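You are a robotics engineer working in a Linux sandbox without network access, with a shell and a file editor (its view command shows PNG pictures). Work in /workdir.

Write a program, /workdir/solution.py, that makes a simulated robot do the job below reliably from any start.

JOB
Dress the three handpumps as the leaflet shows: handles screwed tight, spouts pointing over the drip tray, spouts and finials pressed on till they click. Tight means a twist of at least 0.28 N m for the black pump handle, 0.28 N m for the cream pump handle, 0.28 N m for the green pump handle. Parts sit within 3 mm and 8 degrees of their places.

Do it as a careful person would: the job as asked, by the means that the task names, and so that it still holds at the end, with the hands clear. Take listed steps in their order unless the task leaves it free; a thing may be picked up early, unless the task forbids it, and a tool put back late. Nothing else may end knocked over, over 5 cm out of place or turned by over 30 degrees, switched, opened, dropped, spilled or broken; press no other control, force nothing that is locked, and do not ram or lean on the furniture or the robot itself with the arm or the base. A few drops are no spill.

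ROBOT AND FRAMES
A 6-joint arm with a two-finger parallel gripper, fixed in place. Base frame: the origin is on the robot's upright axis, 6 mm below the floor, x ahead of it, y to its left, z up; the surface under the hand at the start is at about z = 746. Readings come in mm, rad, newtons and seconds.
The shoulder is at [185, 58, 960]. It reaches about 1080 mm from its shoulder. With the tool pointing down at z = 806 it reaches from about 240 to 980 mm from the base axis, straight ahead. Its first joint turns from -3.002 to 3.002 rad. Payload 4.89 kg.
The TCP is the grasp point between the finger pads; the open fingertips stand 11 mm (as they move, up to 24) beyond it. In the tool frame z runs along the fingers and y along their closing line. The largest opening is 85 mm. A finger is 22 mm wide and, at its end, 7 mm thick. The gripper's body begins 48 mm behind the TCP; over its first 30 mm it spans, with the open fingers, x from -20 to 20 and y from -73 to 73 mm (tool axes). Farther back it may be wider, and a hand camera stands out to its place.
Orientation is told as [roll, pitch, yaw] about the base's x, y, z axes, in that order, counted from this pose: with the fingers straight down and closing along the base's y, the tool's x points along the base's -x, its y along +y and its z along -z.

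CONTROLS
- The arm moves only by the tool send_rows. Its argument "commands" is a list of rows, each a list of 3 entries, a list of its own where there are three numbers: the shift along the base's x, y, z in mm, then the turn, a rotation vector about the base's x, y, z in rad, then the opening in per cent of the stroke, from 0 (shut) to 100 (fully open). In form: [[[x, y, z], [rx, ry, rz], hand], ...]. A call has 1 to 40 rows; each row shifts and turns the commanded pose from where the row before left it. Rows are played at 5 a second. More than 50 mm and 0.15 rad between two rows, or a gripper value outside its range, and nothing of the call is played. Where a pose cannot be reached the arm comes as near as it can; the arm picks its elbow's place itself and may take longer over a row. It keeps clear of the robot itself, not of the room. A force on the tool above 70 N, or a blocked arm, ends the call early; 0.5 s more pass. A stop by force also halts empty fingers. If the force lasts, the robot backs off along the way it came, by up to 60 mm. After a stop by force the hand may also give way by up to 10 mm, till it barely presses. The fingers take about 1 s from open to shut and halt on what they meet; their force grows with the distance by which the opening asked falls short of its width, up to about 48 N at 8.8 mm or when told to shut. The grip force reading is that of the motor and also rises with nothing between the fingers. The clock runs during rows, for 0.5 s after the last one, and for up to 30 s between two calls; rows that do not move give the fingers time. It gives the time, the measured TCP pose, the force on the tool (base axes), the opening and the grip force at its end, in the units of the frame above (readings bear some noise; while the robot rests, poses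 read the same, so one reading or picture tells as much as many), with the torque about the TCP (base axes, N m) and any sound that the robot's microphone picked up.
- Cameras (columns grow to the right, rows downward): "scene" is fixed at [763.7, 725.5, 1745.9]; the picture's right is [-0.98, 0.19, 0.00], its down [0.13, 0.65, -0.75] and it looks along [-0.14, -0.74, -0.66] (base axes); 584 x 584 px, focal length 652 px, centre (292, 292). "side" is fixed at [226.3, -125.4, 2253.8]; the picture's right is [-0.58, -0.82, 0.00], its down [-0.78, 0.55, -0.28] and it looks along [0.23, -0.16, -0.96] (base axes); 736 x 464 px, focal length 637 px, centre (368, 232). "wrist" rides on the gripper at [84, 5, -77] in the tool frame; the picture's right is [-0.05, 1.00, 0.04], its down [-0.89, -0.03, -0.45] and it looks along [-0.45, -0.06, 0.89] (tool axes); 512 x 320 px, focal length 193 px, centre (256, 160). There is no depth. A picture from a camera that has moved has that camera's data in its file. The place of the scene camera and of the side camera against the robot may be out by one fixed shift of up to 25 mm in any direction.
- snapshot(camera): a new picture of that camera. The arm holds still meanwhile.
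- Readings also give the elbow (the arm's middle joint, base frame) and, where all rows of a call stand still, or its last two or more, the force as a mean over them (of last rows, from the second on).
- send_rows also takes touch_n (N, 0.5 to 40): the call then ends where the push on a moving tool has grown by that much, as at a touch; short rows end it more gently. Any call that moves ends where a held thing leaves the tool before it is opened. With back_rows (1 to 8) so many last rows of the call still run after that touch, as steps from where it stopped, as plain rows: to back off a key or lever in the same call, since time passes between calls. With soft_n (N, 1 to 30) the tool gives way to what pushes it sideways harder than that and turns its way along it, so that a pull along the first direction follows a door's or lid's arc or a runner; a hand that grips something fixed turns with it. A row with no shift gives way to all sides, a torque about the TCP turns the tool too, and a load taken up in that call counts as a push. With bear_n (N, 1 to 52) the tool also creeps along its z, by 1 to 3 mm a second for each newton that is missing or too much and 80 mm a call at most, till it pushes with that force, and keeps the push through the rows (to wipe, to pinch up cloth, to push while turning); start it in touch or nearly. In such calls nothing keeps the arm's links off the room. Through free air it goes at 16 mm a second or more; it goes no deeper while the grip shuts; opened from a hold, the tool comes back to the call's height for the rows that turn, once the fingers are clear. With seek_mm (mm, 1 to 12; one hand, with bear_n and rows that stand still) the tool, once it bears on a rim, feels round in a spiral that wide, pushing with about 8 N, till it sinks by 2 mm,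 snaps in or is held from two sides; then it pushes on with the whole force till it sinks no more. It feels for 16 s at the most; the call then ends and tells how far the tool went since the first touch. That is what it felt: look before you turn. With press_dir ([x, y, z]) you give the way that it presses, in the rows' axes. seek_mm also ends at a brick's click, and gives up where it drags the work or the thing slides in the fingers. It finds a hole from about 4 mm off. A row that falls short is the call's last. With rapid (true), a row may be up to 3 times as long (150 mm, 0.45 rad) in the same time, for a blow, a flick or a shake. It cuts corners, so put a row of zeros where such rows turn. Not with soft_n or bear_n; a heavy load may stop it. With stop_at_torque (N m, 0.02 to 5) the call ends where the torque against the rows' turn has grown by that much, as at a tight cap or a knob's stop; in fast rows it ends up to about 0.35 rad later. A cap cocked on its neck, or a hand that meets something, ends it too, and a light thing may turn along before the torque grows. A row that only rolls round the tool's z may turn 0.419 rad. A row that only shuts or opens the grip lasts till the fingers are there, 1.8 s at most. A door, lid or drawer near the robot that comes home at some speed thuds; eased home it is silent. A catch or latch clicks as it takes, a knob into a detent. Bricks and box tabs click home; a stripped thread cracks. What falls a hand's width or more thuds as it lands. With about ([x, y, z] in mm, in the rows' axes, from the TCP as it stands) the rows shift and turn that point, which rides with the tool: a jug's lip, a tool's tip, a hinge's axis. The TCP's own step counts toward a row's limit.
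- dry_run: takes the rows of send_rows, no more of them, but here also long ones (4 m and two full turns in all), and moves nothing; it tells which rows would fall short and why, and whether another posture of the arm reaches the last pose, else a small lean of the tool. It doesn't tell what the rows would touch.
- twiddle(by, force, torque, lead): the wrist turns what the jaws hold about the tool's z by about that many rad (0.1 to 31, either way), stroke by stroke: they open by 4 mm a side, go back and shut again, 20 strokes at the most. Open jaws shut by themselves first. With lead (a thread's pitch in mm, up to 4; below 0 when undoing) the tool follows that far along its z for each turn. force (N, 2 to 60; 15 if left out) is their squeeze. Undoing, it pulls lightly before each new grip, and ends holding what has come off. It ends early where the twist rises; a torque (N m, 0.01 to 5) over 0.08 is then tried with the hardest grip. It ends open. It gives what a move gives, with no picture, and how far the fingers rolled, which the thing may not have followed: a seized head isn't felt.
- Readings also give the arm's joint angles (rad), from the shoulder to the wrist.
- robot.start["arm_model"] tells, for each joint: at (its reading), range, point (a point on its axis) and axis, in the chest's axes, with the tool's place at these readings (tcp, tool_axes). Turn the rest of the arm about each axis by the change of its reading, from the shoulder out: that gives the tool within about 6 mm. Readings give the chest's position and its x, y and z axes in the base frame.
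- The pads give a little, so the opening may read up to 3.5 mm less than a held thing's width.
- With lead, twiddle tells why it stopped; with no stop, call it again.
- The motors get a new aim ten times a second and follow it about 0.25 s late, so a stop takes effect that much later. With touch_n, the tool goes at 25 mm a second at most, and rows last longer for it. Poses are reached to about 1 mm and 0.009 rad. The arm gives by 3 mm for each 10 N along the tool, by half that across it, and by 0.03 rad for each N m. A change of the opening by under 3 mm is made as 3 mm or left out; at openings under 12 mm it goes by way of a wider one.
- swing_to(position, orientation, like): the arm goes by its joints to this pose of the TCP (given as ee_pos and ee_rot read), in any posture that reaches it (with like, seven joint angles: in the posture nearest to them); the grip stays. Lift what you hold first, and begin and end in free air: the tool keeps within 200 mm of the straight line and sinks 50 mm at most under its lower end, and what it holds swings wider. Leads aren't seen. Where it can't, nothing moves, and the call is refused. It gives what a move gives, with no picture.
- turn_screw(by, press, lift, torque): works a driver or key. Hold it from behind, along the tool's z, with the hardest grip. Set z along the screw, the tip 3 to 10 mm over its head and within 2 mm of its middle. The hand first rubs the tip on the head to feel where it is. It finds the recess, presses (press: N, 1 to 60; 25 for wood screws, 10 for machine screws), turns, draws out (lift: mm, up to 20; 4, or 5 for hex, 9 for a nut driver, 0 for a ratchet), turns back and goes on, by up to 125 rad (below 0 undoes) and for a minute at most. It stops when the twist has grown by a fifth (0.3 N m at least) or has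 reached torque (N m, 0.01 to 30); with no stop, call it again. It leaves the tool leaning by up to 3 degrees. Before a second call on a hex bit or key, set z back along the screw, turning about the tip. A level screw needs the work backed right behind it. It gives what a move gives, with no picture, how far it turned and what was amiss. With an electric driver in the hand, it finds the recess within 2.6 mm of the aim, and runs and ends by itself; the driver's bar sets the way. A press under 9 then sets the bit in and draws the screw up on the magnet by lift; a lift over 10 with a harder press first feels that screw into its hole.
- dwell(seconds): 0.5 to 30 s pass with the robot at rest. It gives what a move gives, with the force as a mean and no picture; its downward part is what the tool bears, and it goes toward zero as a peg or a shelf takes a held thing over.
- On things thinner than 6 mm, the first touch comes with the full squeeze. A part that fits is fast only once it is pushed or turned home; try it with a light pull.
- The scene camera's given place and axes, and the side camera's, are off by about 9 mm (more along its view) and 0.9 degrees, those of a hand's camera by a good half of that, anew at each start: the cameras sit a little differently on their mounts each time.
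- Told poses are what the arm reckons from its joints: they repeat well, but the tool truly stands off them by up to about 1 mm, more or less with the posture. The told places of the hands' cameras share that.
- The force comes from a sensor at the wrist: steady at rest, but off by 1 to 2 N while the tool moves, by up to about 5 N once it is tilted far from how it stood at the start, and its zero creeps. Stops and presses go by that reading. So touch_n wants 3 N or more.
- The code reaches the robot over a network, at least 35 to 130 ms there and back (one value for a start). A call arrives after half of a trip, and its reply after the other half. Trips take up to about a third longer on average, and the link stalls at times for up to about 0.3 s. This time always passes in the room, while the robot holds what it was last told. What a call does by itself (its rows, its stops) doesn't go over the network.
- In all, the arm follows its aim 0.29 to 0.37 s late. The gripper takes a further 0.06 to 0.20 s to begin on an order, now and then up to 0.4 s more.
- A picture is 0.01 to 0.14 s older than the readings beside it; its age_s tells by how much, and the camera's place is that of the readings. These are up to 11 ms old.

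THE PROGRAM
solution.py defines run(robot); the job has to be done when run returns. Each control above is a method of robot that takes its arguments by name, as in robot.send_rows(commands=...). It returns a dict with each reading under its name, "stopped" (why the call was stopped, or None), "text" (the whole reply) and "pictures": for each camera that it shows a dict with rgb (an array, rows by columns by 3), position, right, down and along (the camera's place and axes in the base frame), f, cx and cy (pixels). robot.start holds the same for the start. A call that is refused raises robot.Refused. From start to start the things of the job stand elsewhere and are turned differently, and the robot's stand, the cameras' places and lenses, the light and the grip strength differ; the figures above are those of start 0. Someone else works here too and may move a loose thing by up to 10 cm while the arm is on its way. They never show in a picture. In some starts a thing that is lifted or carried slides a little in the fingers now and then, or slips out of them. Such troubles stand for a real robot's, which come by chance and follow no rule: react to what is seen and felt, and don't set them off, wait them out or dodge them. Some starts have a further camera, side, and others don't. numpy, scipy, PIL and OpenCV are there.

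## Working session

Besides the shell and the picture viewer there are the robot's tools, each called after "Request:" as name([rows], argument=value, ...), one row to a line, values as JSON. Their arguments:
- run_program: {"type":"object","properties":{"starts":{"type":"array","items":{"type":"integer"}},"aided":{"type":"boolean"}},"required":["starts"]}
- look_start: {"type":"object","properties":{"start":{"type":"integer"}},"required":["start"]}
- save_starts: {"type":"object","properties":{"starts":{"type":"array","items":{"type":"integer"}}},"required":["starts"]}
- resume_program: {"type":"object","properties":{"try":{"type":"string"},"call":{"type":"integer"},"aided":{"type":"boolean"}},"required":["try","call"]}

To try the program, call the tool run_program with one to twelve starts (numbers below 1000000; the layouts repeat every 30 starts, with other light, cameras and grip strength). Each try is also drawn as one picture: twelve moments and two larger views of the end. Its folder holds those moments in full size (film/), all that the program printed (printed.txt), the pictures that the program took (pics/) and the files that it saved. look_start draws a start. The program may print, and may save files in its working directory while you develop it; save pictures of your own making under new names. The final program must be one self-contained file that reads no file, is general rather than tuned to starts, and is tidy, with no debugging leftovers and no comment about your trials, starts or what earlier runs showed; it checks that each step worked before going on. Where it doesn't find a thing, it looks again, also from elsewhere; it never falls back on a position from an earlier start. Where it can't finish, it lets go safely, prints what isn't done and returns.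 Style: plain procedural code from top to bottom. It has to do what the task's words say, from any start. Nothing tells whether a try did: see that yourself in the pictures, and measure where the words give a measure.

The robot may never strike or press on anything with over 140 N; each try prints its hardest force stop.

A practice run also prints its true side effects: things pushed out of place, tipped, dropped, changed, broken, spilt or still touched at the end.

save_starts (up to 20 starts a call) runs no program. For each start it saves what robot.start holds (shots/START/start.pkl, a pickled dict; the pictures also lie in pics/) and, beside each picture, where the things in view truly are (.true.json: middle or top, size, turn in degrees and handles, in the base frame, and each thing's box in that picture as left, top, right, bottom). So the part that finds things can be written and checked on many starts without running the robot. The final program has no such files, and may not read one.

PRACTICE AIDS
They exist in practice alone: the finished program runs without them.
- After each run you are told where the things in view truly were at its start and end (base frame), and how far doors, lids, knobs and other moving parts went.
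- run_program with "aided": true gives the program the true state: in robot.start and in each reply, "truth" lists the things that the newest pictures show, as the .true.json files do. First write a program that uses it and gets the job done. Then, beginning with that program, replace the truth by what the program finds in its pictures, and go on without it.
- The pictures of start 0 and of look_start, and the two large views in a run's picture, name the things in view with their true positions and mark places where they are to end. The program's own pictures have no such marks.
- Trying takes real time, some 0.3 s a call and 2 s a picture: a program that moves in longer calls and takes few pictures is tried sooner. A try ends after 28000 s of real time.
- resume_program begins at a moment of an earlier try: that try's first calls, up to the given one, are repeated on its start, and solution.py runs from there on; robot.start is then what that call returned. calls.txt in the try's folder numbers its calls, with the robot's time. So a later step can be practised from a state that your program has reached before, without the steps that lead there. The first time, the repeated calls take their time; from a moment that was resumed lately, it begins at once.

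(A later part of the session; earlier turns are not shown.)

View /workdir/v/a.png

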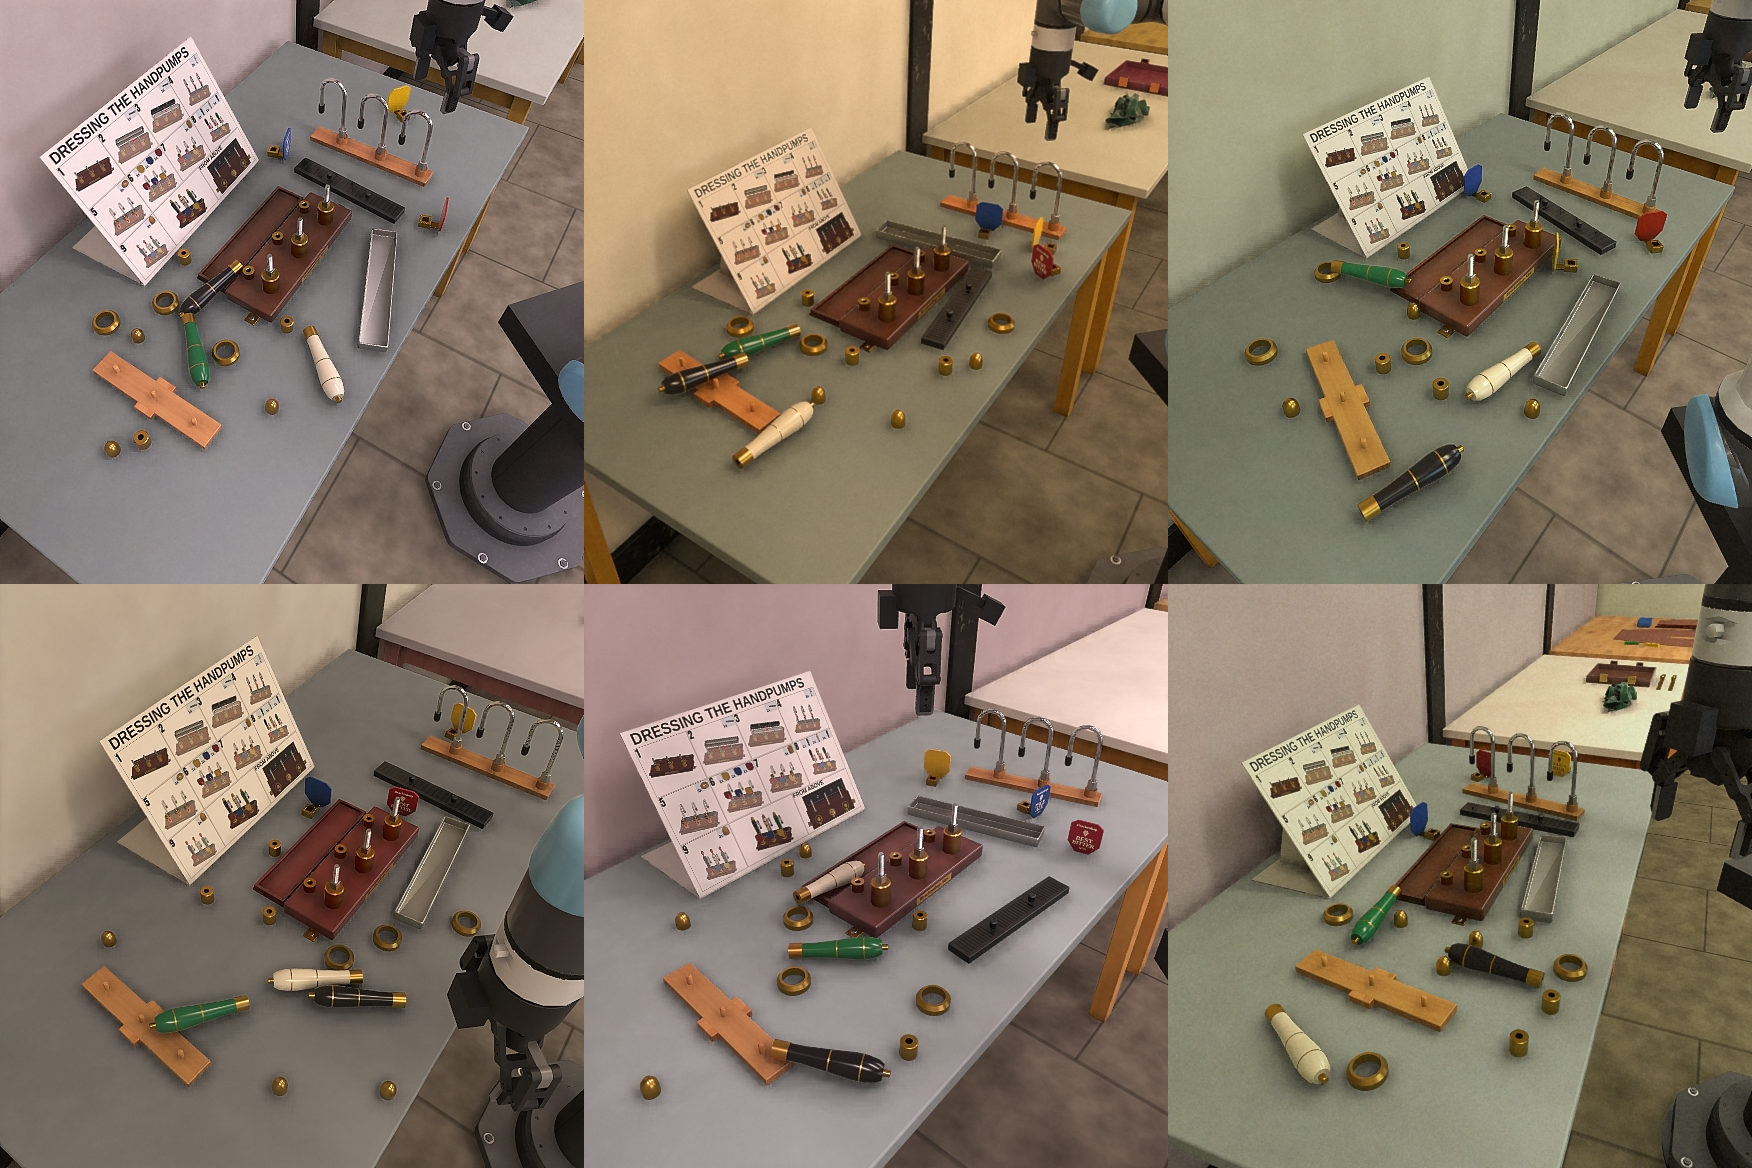

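Request:
save_starts(starts=[20,21,22,23,24,25,26,27,28,29])

```text
shots/20: start.pkl, pics/000_scene.true.json, pics/000_wrist.true.json, pics/000_side.true.json
shots/21: start.pkl, pics/000_scene.true.json, pics/000_wrist.true.json, pics/000_side.true.json
shots/22: start.pkl, pics/000_scene.true.json, pics/000_wrist.true.json, pics/000_side.true.json
shots/23: start.pkl, pics/000_scene.true.json, pics/000_wrist.true.json, pics/000_side.true.json
shots/24: start.pkl, pics/000_scene.true.json, pics/000_wrist.true.json, pics/000_side.true.json
shots/25: start.pkl, pics/000_scene.true.json, pics/000_wrist.true.json, pics/000_side.true.json
shots/26: start.pkl, pics/000_scene.true.json, pics/000_wrist.true.json, pics/000_side.true.json
shots/27: start.pkl, pics/000_scene.true.json, pics/000_wrist.true.json, pics/000_side.true.json
shots/28: start.pkl, pics/000_scene.true.json, pics/000_wrist.true.json, pics/000_side.true.json
shots/29: start.pkl, pics/000_scene.true.json, pics/000_wrist.true.json, pics/000_side.true.json
```

```bash
cd /workdir; cat > ortho0.py <<'E'
import pickle,json,glob,numpy as np,cv2,sys
def proj(c,P):
    d=P-c['position']; z=d@c['along']
    return np.stack([c['cx']+c['f']*(d@c['right'])/z,c['cy']+c['f']*(d@c['down'])/z],-1)
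ims=[]
for i in range(30):
    s=pickle.load(open(f'shots/{i}/start.pkl','rb'))
    c=s['pictures']['scene']
    t=json.load(open(f'shots/{i}/pics/000_scene.true.json'))['things']
    z=[x for x in t if 'ferrule' in x['name']][0]['foot_top_z'][0]
    tr=[x for x in t if 'tray' in x['name']]
    print(i,z,tr[0]['size'] if tr else None,list(s['pictures']),sorted(set(x['name'] for x in t))if i==0 else len(t),[ (x['name'],x['tilt']) for x in t if x['tilt']>3 and 'pump handle' not in x['name']], [x['tilt'] for x in t if 'pump handle' in x['name']], max(np.hypot(x['centre'][0]-60,x['centre'][1]) for x in t).round(),min(np.hypot(x['centre'][0]-60,x['centre'][1]) for x in t).round())
    X,Y=np.meshgrid(np.arange(-200,1250,2.5),np.arange(400,-1100,-2.5))
    uv=proj(c,np.stack([X,Y,X*0+z+10],-1)).astype(np.float32)
    im=cv2.remap(c['rgb'],uv[...,0],uv[...,1],cv2.INTER_CUBIC)
    cv2.putText(im,str(i),(10,30),0,1,(255,255,0),2)
    ims.append(im)
for k in range(5):
    cv2.imwrite(f'v/o{k}.png',np.vstack([np.hstack(ims[k*6+j*3:k*6+j*3+3]) for j in range(2)])[...,::-1])
E
python ortho0.py
python -c "
from PIL import Image
for k in range(2):
  W=Image.new('RGB',(480*4,480*3))
  for i in range(12):
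    n=i+7+k*12
    if n>29: break
    im=Image.open(f'shots/{n}/pics/000_scene.png').crop((20,20,564,564)).resize((480,480),Image.LANCZOS);W.paste(im,((i%4)*480,(i//4)*480))
  W.save(f'v/b{k}.png')
"
```

```text
0 746.0 [286.0, 55.0, 21.0] ['scene', 'wrist', 'side'] ['black pump handle', 'blue pump clip', 'brass finial', 'cream pump handle', 'drip grid', 'drip tray', 'handle ferrule', 'pillar collar', 'red pump clip', 'swan neck spout', 'yellow pump clip'] [] [87, 87] 999.0 409.0
1 749.0 [293.0, 57.0, 21.0] ['scene', 'wrist', 'side'] 16 [] [98, 87] 962.0 472.0
2 732.0 [315.0, 61.0, 23.0] ['scene', 'wrist', 'side'] 16 [] [86, 87] 979.0 486.0
3 749.0 [313.0, 60.0, 23.0] ['scene', 'wrist', 'side'] 16 [] [87, 87] 976.0 411.0
4 747.0 [278.0, 54.0, 20.0] ['scene', 'wrist', 'side'] 16 [] [87, 87] 983.0 400.0
5 741.0 [278.0, 54.0, 20.0] ['scene', 'wrist', 'side'] 16 [] [95, 93] 890.0 441.0
6 731.0 [300.0, 58.0, 22.0] ['scene', 'wrist', 'side'] 16 [] [87, 87] 962.0 526.0
7 748.0 [289.0, 56.0, 21.0] ['scene', 'wrist', 'side'] 16 [] [87, 87] 956.0 433.0
8 732.0 [282.0, 55.0, 21.0] ['scene', 'wrist', 'side'] 16 [] [87, 87] 916.0 409.0
9 740.0 [297.0, 57.0, 22.0] ['scene', 'wrist', 'side'] 16 [] [87, 98] 1027.0 480.0
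10 750.0 [285.0, 55.0, 21.0] ['scene', 'wrist', 'side'] 16 [] [86, 87] 928.0 477.0
11 730.0 [318.0, 62.0, 23.0] ['scene', 'wrist', 'side'] 16 [] [87, 81] 972.0 477.0
12 746.0 [306.0, 59.0, 22.0] ['scene', 'wrist', 'side'] 16 [] [87, 87] 870.0 378.0
13 731.0 [313.0, 60.0, 23.0] ['scene', 'wrist', 'side'] 16 [] [95, 100] 1022.0 415.0
14 738.0 [323.0, 62.0, 24.0] ['scene', 'wrist', 'side'] 16 [] [87, 86] 915.0 451.0
15 738.0 [314.0, 61.0, 23.0] ['scene', 'wrist', 'side'] 16 [] [100, 86] 952.0 400.0
16 748.0 [290.0, 56.0, 21.0] ['scene', 'wrist', 'side'] 16 [] [87, 87] 951.0 407.0
17 738.0 [299.0, 58.0, 22.0] ['scene', 'wrist', 'side'] 16 [] [86, 97] 977.0 445.0
18 735.0 [279.0, 54.0, 20.0] ['scene', 'wrist', 'side'] 16 [] [87, 87] 921.0 430.0
19 745.0 [316.0, 61.0, 23.0] ['scene', 'wrist', 'side'] 16 [] [94, 87] 926.0 426.0
20 731.0 [307.0, 59.0, 23.0] ['scene', 'wrist', 'side'] 16 [] [87, 87] 969.0 399.0
21 734.0 [317.0, 61.0, 23.0] ['scene', 'wrist', 'side'] 16 [] [82, 96] 886.0 399.0
22 732.0 [317.0, 61.0, 23.0] ['scene', 'wrist', 'side'] 16 [] [87, 87] 994.0 522.0
23 743.0 [281.0, 54.0, 21.0] ['scene', 'wrist', 'side'] 16 [] [87, 87] 1153.0 313.0
24 746.0 [309.0, 60.0, 23.0] ['scene', 'wrist', 'side'] 16 [] [86, 87] 855.0 387.0
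25 741.0 [294.0, 57.0, 22.0] ['scene', 'wrist', 'side'] 16 [] [87, 87] 951.0 465.0
26 731.0 [299.0, 58.0, 22.0] ['scene', 'wrist', 'side'] 16 [] [87, 86] 944.0 449.0
27 745.0 [287.0, 56.0, 21.0] ['scene', 'wrist', 'side'] 16 [] [87, 87] 979.0 532.0
28 742.0 [280.0, 54.0, 21.0] ['scene', 'wrist', 'side'] 16 [] [87, 94] 914.0 407.0
29 749.0 [300.0, 58.0, 22.0] ['scene', 'wrist', 'side'] 16 [] [87, 87] 945.0 457.0
```

View /workdir/v/b0.png

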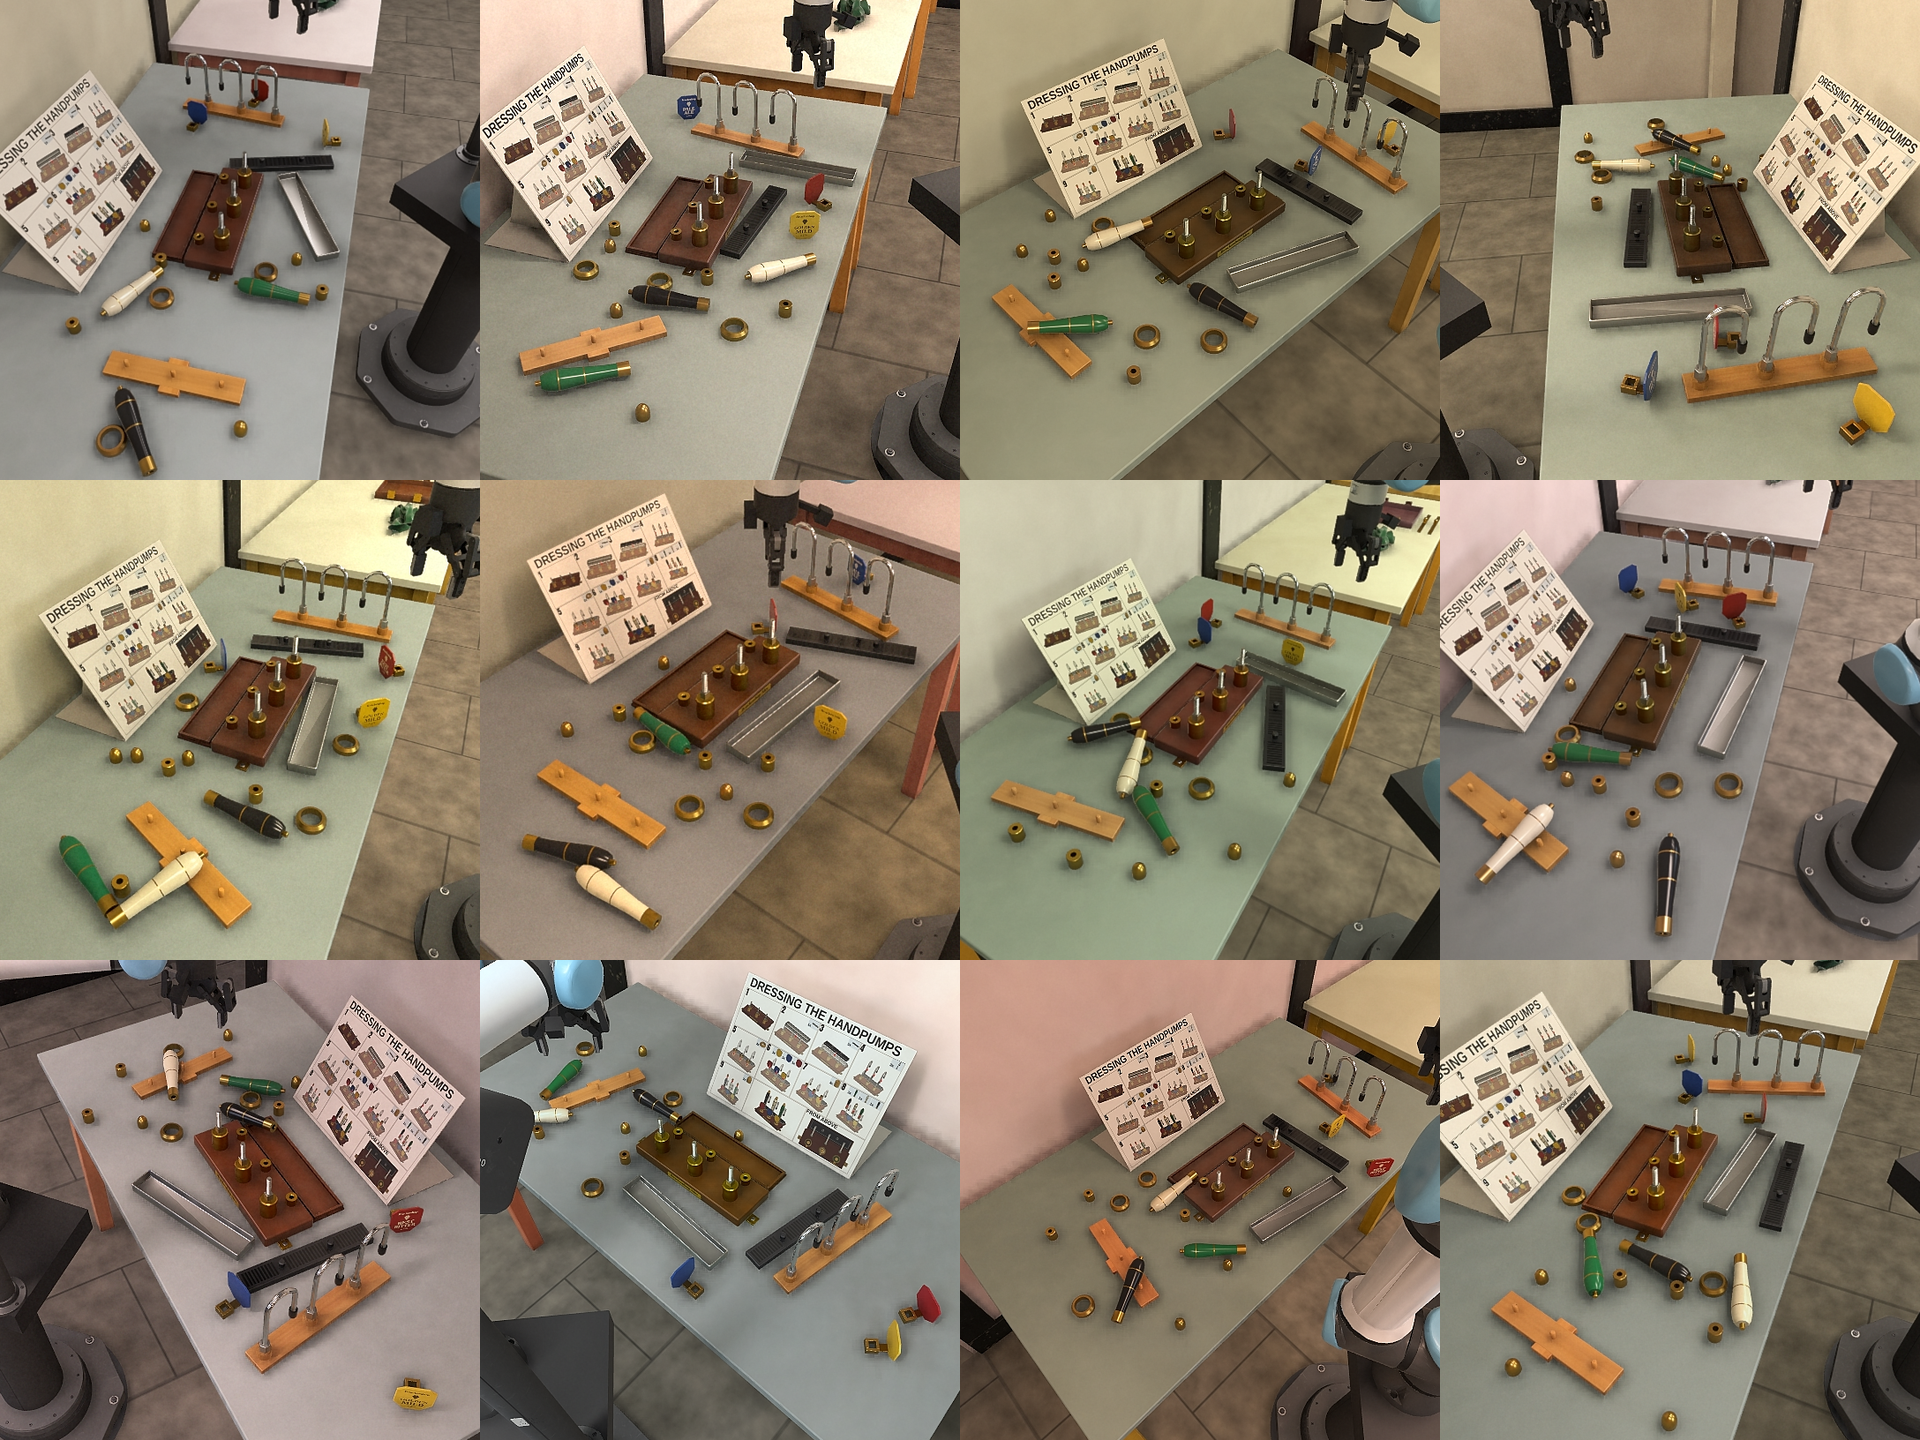

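View /workdir/v/b1.png

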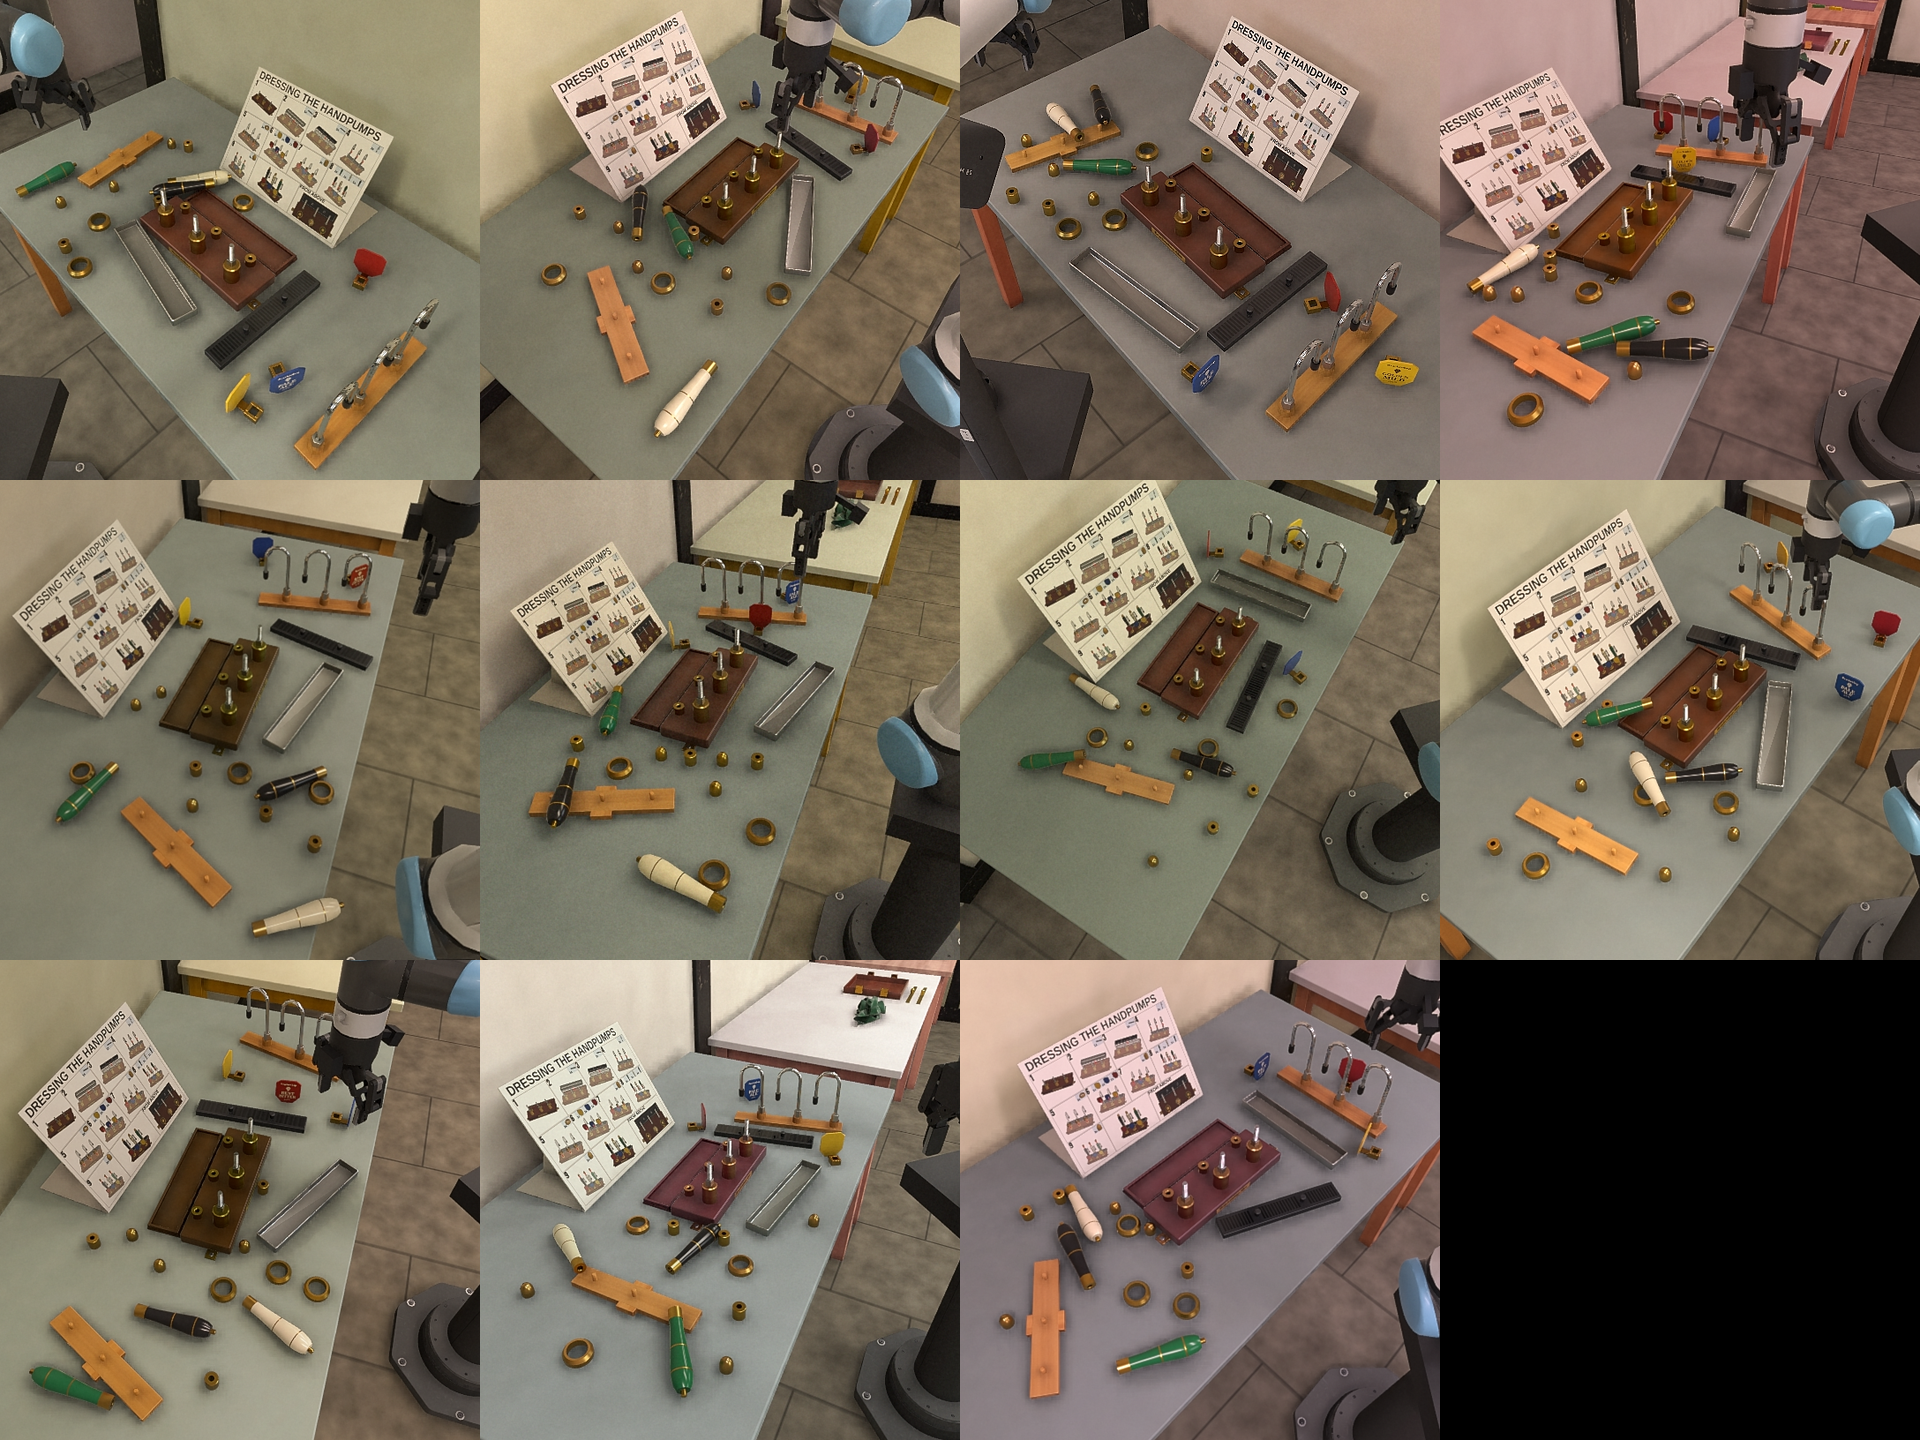

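```bash
cd /workdir; cat > t.py <<'E'
import pickle,numpy as np
s=pickle.load(open('shots/0/start.pkl','rb'));P=s['pictures']
def ray(c,u,v):
    d=c['along']+c['right']*(u-c['cx'])/c['f']+c['down']*(v-c['cy'])/c['f'];return d/np.linalg.norm(d)
def tri(obs):
    A=np.zeros((3,3));b=np.zeros(3)
    for c,u,v in obs:
        d=ray(c,u,v);M=np.eye(3)-np.outer(d,d);A+=M;b+=M@c['position']
    return np.linalg.solve(A,b)
def sc(u,v): return (P['scene'],50+u/3.5,90+v/3.5)
for n,a,b in [('TL',(50,375),(298,22)),('TR',(508,85),(496,42)),('BL',(325,808),(299,138)),('stud1',(770,665),(342,226)),('sock1',(700,747),(342,213))]:
    print(n,tri([sc(*a),(P['side'],*b)]).round())
def pl(c,u,v,z):
    d=ray(c,u,v);return c['position']+d*(z-c['position'][2])/d[2]
print(pl(*sc(707,468),750),pl(*sc(325,808),750))
for a in [(775,790),(855,695),(930,605)]: print(pl(*sc(*a),772))
for a in [(1045,365),(1170,400),(1303,435)]: print(pl(*sc(*a),760))
for a in [(287,1072),(433,1112),(585,1150)]: print(pl(*sc(*a),760))
E
python t.py
```

```text
TL [1013. -489. 1001.]
TR [ 716. -824.  996.]
BL [ 895. -379.  726.]
stud1 [ 607. -320.  847.]
sock1 [ 653. -349.  764.]
[ 600.68038477 -669.15117796  750.        ] [ 889.61477563 -351.4212847   750.        ]
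[ 612.49836898 -290.91067725  772.        ]
[ 546.52900276 -369.42097606  772.        ]
[ 478.50116919 -451.11061549  772.        ]
[ 320.76101081 -742.46558096  760.        ]
[ 238.57122223 -676.45026576  760.        ]
[ 153.75277444 -611.94377095  760.        ]
[ 913.50003969 -131.28715378  760.        ]
[835.76095812 -87.87436872 760.        ]
[757.26165746 -46.5896344  760.        ]
```

```bash
cd /workdir; cat > xlib.py <<'E'
import numpy as np, pickle, time, os
from scipy.spatial.transform import Rotation as Rot
R0=np.diag([-1.,1,-1])
S={}
def rz(a): return Rot.from_rotvec([0,0,a]).as_matrix()
def ry(a): return Rot.from_rotvec([0,a,0]).as_matrix()
def rx(a): return Rot.from_rotvec([a,0,0]).as_matrix()
def note(r):
    S['r']=r
    if 'ee_pos' in r:
        S['p']=np.array(r['ee_pos'],float);S['R']=Rot.from_euler('xyz',r['ee_rot']).as_matrix()@R0
    return r
def init(robot):
    S['robot']=robot;note(robot.start);S['g']=100;S['shots']=[]
def tool(yaw,lean=0): return rz(np.radians(yaw))@ry(-np.radians(lean))@R0
def brief(r): return {k:r.get(k) for k in ('clock','ee_pos','ee_rot','ft_force','wrist_torque','grip_width','grasp_force','stopped')}
def move(p=None,R=None,step=40,turn=0.14,g=None,still=0,**kw):
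    p=S['p'] if p is None else np.array(p,float);R=S['R'] if R is None else R
    if g is not None:S['g']=g
    d=p-S['p'];w=Rot.from_matrix(R@S['R'].T).as_rotvec()
    n=int(max(1,np.ceil(np.linalg.norm(d)/step),np.ceil(np.linalg.norm(w)/turn)))
    n=min(n,40-still)
    rows=[[(d/n).tolist(),(w/n).tolist(),S['g']]]*n+[[[0,0,0],[0,0,0],S['g']]]*still
    r=note(S['robot'].send_rows(commands=rows,**kw))
    print('move',p.round(1),'err',(S['p']-p).round(1),Rot.from_matrix(S['R']@R.T).as_rotvec().round(3),r['ft_force'],r['grip_width'],r['stopped'],r['clock'],list(r.get('pictures',{})))
    return r
def snap(cam='wrist'):
    r=S['robot'].snapshot(camera=cam)
    c=dict(r['pictures'][cam]);c['p']=S['p'];c['R']=S['R'];c['cam']=cam
    S['shots'].append(c)
    pickle.dump(S['shots'],open('shots.pkl','wb'))
    return r
def look(target,dist,yaw,lean=0):
    R=tool(yaw,lean)
    cam=np.array(target,float)-dist*(R@np.array([-0.40,0,0.916]))
    move(cam-R@np.array([84,0,-77.]),R,still=2)
    return snap()
E
cat xlib.py - > solution.py <<'E'
def run(robot):
    init(robot)
    print(os.getcwd())
    BL=np.array([890,-351,748.]);BR=np.array([600,-669,748.]);up=np.array([122,-140,250.])
    t=time.time()
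    move([520,-330,1150],tool(-42))
    print(S['r']['text'])
    r=snap();print(r['text'],list(r),time.time()-t)
    look(BL+(BR-BL)*.5+up*.5,300,-42,9)
    for v in (.7,.42,.15):
        for u in (.2,.5,.8):
            look(BL+(BR-BL)*u+up*v,165,-42,9)
    move([560,-400,1100],tool(-42))
    look([560,-380,780],300,-42)
    look([546,-369,820],200,-42)
    look([546,-369,820],200,-42,35)
    move([560,-400,1100],tool(-42))
    look([560,-380,780],300,-132)
    look([612,-290,800],220,-132)
    look([612,-290,800],200,-132,40)
    move([560,-400,1100],tool(-132))
    look([238,-676,840],300,-132)
    look([238,-676,840],230,-132,40)
    move([400,-450,1100],tool(-132))
    look([231,-382,780],200,-132)
    look([231,-382,780],200,-42)
    look([458,-592,760],230,-42)
    look([467,-302,760],230,-42)
    look([670,-136,760],200,-42)
    look([835,-87,760],200,-42)
    snap('scene');snap('side')
    print(time.time()-t)
E
```

```text
(no output)
```

Request:
run_program(starts=[0], aided=true)

```text
start 0: the program ran to its end; ended at 62 s after 56 calls; force stops 0; side effects: none; picture: runs/003_start0/film.png
truly, at the start (base frame, mm): drip tray middle [467.0, -302.0, 756.0], turned 40.0 degrees; drip grid middle [458.0, -592.0, 760.0], turned -41.0 degrees; pillar collar middle [632.0, -89.0, 753.0], turned -122.0 degrees; red pump clip middle [231.0, -382.0, 781.0], turned 67.0 degrees; handle ferrule middle [662.0, 51.0, 759.0], turned 115.0 degrees; pillar collar middle [522.0, -86.0, 753.0], turned -132.0 degrees; blue pump clip middle [184.0, -548.0, 781.0], turned -93.0 degrees; handle ferrule middle [830.0, -344.0, 759.0], turned -92.0 degrees; pillar collar middle [1009.0, -313.0, 753.0], turned -149.0 degrees; yellow pump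 clip middle [338.0, -672.0, 781.0], turned 63.0 degrees; handle ferrule middle [756.0, -273.0, 759.0], turned -44.0 degrees; black pump handle middle [670.0, -136.0, 761.0], turned 157.0 degrees; brass finial middle [315.0, -320.0, 760.0], turned -7.0 degrees; swan neck spout middle [165.0, -645.0, 840.0], turned -127.0 degrees; cream pump handle middle [670.0, 21.0, 761.0], turned -79.0 degrees; brass finial middle [805.0, -232.0, 760.0], turned 100.0 degrees
truly, at the end (base frame, mm): drip tray middle [467.0, -302.0, 756.0], turned 40.0 degrees; drip grid middle [458.0, -592.0, 760.0], turned -41.0 degrees; pillar collar middle [632.0, -89.0, 753.0], turned -122.0 degrees; red pump clip middle [231.0, -382.0, 781.0], turned 67.0 degrees; handle ferrule middle [662.0, 51.0, 759.0], turned 115.0 degrees; pillar collar middle [522.0, -86.0, 753.0], turned -132.0 degrees; blue pump clip middle [184.0, -548.0, 781.0], turned -93.0 degrees; handle ferrule middle [830.0, -344.0, 759.0], turned -92.0 degrees; pillar collar middle [1009.0, -313.0, 753.0], turned -149.0 degrees; yellow pump clip middle [338.0, -672.0, 781.0], turned 63.0 degrees; handle ferrule middle [756.0, -273.0, 759.0], turned -44.0 degrees; black pump handle middle [670.0, -136.0, 761.0], turned 157.0 degrees; brass finial middle [315.0, -320.0, 760.0], turned -7.0 degrees; swan neck spout middle [165.0, -645.0, 840.0], turned -127.0 degrees; cream pump handle middle [670.0, 21.0, 761.0], turned -79.0 degrees; brass finial middle [805.0, -232.0, 760.0], turned 100.0 degrees
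  52. ] [-0.004 -0.012 -0.001] [-0.2, 0.2, -0.4] 85.1 None 9.1 []
move [ 800.8 -572.9  929. ] err [ 0.2 -0.3  0.5] [0.001 0.002 0.002] [0.1, -0.1, -0.2] 85.1 None 10.8 []
move [ 713.8 -668.3  929. ] err [-0.2 -0.3  0.8] [-0.007 -0.     0.002] [0.1, 0.6, 0.1] 85.1 None 12.7 []
move [ 854.9 -439.7  861.5] err [ 0.1  0.6 -0.6] [0.003 0.    0.002] [0.0, -0.1, 0.0] 85.1 None 15.2 []
move [ 767.9 -535.1  861.5] err [0.1 0.1 0.2] [ 0.002 -0.002 -0.004] [0.2, 0.9, 0.0] 85.1 None 17.1 []
move [ 680.9 -630.5  861.5] err [-0.6 -0.8 -0.1] [ 0.002 -0.001  0.002] [0.3, 0.3, 0.1] 85.1 None 19.0 []
move [ 560. -400. 1100.] err [0.1 1.  0. ] [-0.005 -0.003  0.003] [0.0, -0.3, 0.2] 85.1 None 21.6 []
move [ 533.2 -355.9  977.8] err [-0.2 -0.5 -0.4] [ 0.001  0.006 -0.005] [0.0, 0.4, 0.5] 85.1 None 23.5 []
move [ 549.  -371.7  926.2] err [0.4 0.5 0.5] [-0.001 -0.004  0.003] [0.1, 0.4, 0.7] 85.1 None 25.0 []
move [ 503.2 -330.4  909.3] err [ 0.   0.3 -0.8] [0.002 0.005 0.004] [0.6, 0.1, 0.0] 85.1 None 27.1 []
move [ 560. -400. 1100.] err [ 0.4 -0.1  0.6] [-0.003  0.003 -0.004] [-0.2, 0.4, 0.2] 85.1 None 29.0 []
move [ 584.1 -353.2  977.8] err [ 0.1 -0.1  0. ] [ 0.     0.    -0.001] [-0.1, 0.3, 0.8] 85.1 None 32.5 []
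move [ 614.7 -287.   924.5] err [ 0.7  0.2 -0. ] [ 0.     0.    -0.001] [-0.6, -0.1, 0.1] 85.1 None 34.1 []
move [ 655.6 -241.5  883.9] err [-0.9  0.3  0.1] [0.001 0.004 0.004] [-3.0, -1.0, 0.6] 85.1 None 36.2 []
move [ 560. -400. 1100.] err [ 0.1 -1.1  0.4] [ 0.    -0.003 -0.002] [0.4, 0.2, 0.1] 85.1 None 38.7 []
move [ 262.1 -649.2 1037.8] err [ 0.2  0.4 -0.8] [ 0.    -0.003 -0.002] [-0.6, 0.5, -0.3] 85.1 None 41.8 []
move [ 299.6 -607.6  937.3] err [0.3 0.3 0.3] [-0.001  0.005 -0.005] [-2.7, -0.9, 0.6] 85.1 None 44.0 []
move [ 400. -450. 1100.] err [-0.6  0.8  0. ] [-0.009  0.001  0.002] [-0.4, 0.1, 0.2] 85.1 None 46.1 []
move [ 228.3 -385.   886.2] err [-0.  -0.5  0. ] [ 0.003 -0.003  0.002] [0.2, 0.1, 0.2] 85.1 None 48.8 []
move [ 234.  -384.7  886.2] err [0.2 0.2 0.1] [ 0.003  0.004 -0.006] [-0.6, 0.1, 0.3] 85.1 None 52.3 []
move [ 452.1 -586.6  893.7] err [ 0.  -0.8 -0.5] [0.    0.    0.004] [-0.2, 0.2, -0.3] 85.1 None 55.0 []
move [ 461.1 -296.6  893.7] err [-0.2  0.5  0.6] [-0.001 -0.001  0.004] [-0.5, -0.5, 0.0] 85.1 None 57.7 []
move [ 673.  -138.7  866.2] err [-0.1 -0.3 -0.1] [ 0.001 -0.001 -0.005] [-0.3, 0.2, 0.6] 85.1 None 60.2 []
move [838.  -89.7 866.2] err [-0.2  0.2 -0.6] [ 0.003  0.    -0.003] [-0.2, 0.3, 0.3] 85.1 None 62.3 []
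44.066638708114624
```

```bash
cd /workdir; ls runs/003_start0 runs/003_start0/pics | head -30; head -c 2500 runs/003_start0/printed.txt; head -5 runs/003_start0/calls.txt | cut -c1-300; cat > sheet.py <<'E'
import sys,pickle,numpy as np,cv2
sh=pickle.load(open(sys.argv[1]+'/shots.pkl','rb'))
sc=float(sys.argv[2]);cols=int(sys.argv[3]);ids=[int(a) for a in sys.argv[4:]]
ims=[cv2.resize(sh[i]['rgb'],None,fx=sc,fy=sc,interpolation=cv2.INTER_CUBIC) for i in ids]
for i,im in zip(ids,ims): cv2.putText(im,str(i),(5,25),0,.8,(255,255,0),2)
while len(ims)%cols: ims.append(ims[0]*0)
cv2.imwrite('v/a.png',np.vstack([np.hstack(ims[j:j+cols]) for j in range(0,len(ims),cols)])[...,::-1])
E
python sheet.py runs/003_start0 1.9 2 2 4 5 7 8 10
```

```text
runs/003_start0:
calls.txt
film
film.png
pics
printed.txt
shots.pkl
solution.py

runs/003_start0/pics:
000_scene.json
000_scene.png
000_side.json
000_side.png
000_wrist.json
000_wrist.png
002_wrist.json
002_wrist.png
004_wrist.json
004_wrist.png
007_wrist.json
007_wrist.png
009_wrist.json
009_wrist.png
011_wrist.json
011_wrist.png
013_wrist.json
013_wrist.png
015_wrist.json
015_wrist.png
/workdir/runs/003_start0
move [ 520. -330. 1150.] err [-0.7  0.5 -0.1] [-0.003  0.003 -0.002] [-0.1, 0.5, -0.4] 85.1 None 1.9 []
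clock: 1.9
ee_pos: [519.3, -329.5, 1149.9]
ee_rot: [-0.004, 0.0, -0.735]
ft_force: [-0.1, 0.5, -0.4]
wrist_torque: [-0.07, -0.02, -0.02]
grip_width: 85.1
grasp_force: 0.0
joint angles: [-0.86, 0.136, 0.0, 1.408, 1.545, 1.574, -0.126]
elbow: [103.0, -39.2, 1380.9]
joints allow a turn about the tool's z of: [3.142, -2.793]
chest position: [0.2, 0.0, 960.1]
chest axes: [[1.0, 0.0001, -0.0001], [-0.0001, 1.0, 0.0], [0.0001, 0.0, 1.0]]
taken ['stopped', 'text', 'taken', 'truth', 'pictures'] 1.554370641708374
move [ 756.6 -535.5 1062.7] err [ 0.7 -0.4 -0. ] [0.001 0.002 0.   ] [-0.5, 0.1, 0.0] 85.1 None 4.8 []
move [ 922.  -516.7  999. ] err [-132.3  -15.2   50.1] [-0.002 -0.007 -0.001] [0.2, 0.2, 0.0] 85.1 None 5.9 []
move [ 835.  -612.1  999. ] err [-44.8  77.4  48.2] [-0.002 -0.01  -0.001] [0.2, 0.3, 0.1] 85.1 None 6.8 []
move [ 748.  -707.5  999. ] err [ 37.3 162.6  43.8] [-0.003 -0.011 -0.001] [0.0, 0.5, 0.3] 85.1 None 7.7 []
move [ 887.8 -477.5  929. ] err [-49.2 -30.1  52. ] [-0.004 -0.012 -0.001] [-0.2, 0.2, -0.4] 85.1 None 9.1 []
move [ 800.8 -572.9  929. ] err [ 0.2 -0.3  0.5] [0.001 0.002 0.002] [0.1, -0.1, -0.2] 85.1 None 10.8 []
move [ 713.8 -668.3  929. ] err [-0.2 -0.3  0.8] [-0.007 -0.     0.002] [0.1, 0.6, 0.1] 85.1 None 12.7 []
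move [ 854.9 -439.7  861.5] err [ 0.1  0.6 -0.6] [0.003 0.    0.002] [0.0, -0.1, 0.0] 85.1 None 15.2 []
move [ 767.9 -535.1  861.5] err [0.1 0.1 0.2] [ 0.002 -0.002 -0.004] [0.2, 0.9, 0.0] 85.1 None 17.1 []
move [ 680.9 -630.5  861.5] err [-0.6 -0.8 -0.1] [ 0.002 -0.001  0.002] [0.3, 0.3, 0.1] 85.1 None 19.0 []
move [ 560. -400. 1100.] err [0.1 1.  0. ] [-0.005 -0.003  0.003] [0.0, -0.3, 0.2] 85.1 None 21.6 []
move [ 533.2 -355.9  977.8] err [-0.2 -0.5 -0.4] [ 0.001  0.006 -0.005] [0.0, 0.4, 0.5] 85.1 None 23.5 []
move [ 549.  -371.7  926.2] err [0.4 0.5 0.5] [-0.001 -0.004  0.003] [0.1, 0.4, 0.7] 85.1 None 25.0 []
move [ 503.2 -330.4  909.3] err [ 0.   0.3 -0.8] [0.002 0.005 0.004] [0.6, 0.1, 0.0] 85.1 None 27.1 []
move [ 560. -400. 1100.] err [ 0.4 -0.1  0.6] [-0.003  0.003 -0.004] [-0.2, 0.4, 0.2] 85.1 None 29.0 []
move [ 584.1 -353.2  977.8] err [ 0.1 -0.1  0. ] [ 0.     0.    -0.001] [-0.1, 0.3, 0.8] 85.1 None 32.5 []
move [ 614.7 -287.   924.5] err [ 0.7  0.2 -0. ] [ 0.     0.    -0.001] [-0.6, -0.1, 0.1] 85.1 None 34.1 []
move [ 655.6 -241.5  883.9] err [-0.9  0.3  0.1] [0.001 0.004 0.001 1.9 s send_rows
2 1.9 s snapshot
3 4.8 s send_rows
4 4.8 s snapshot
5 5.9 s send_rows
```

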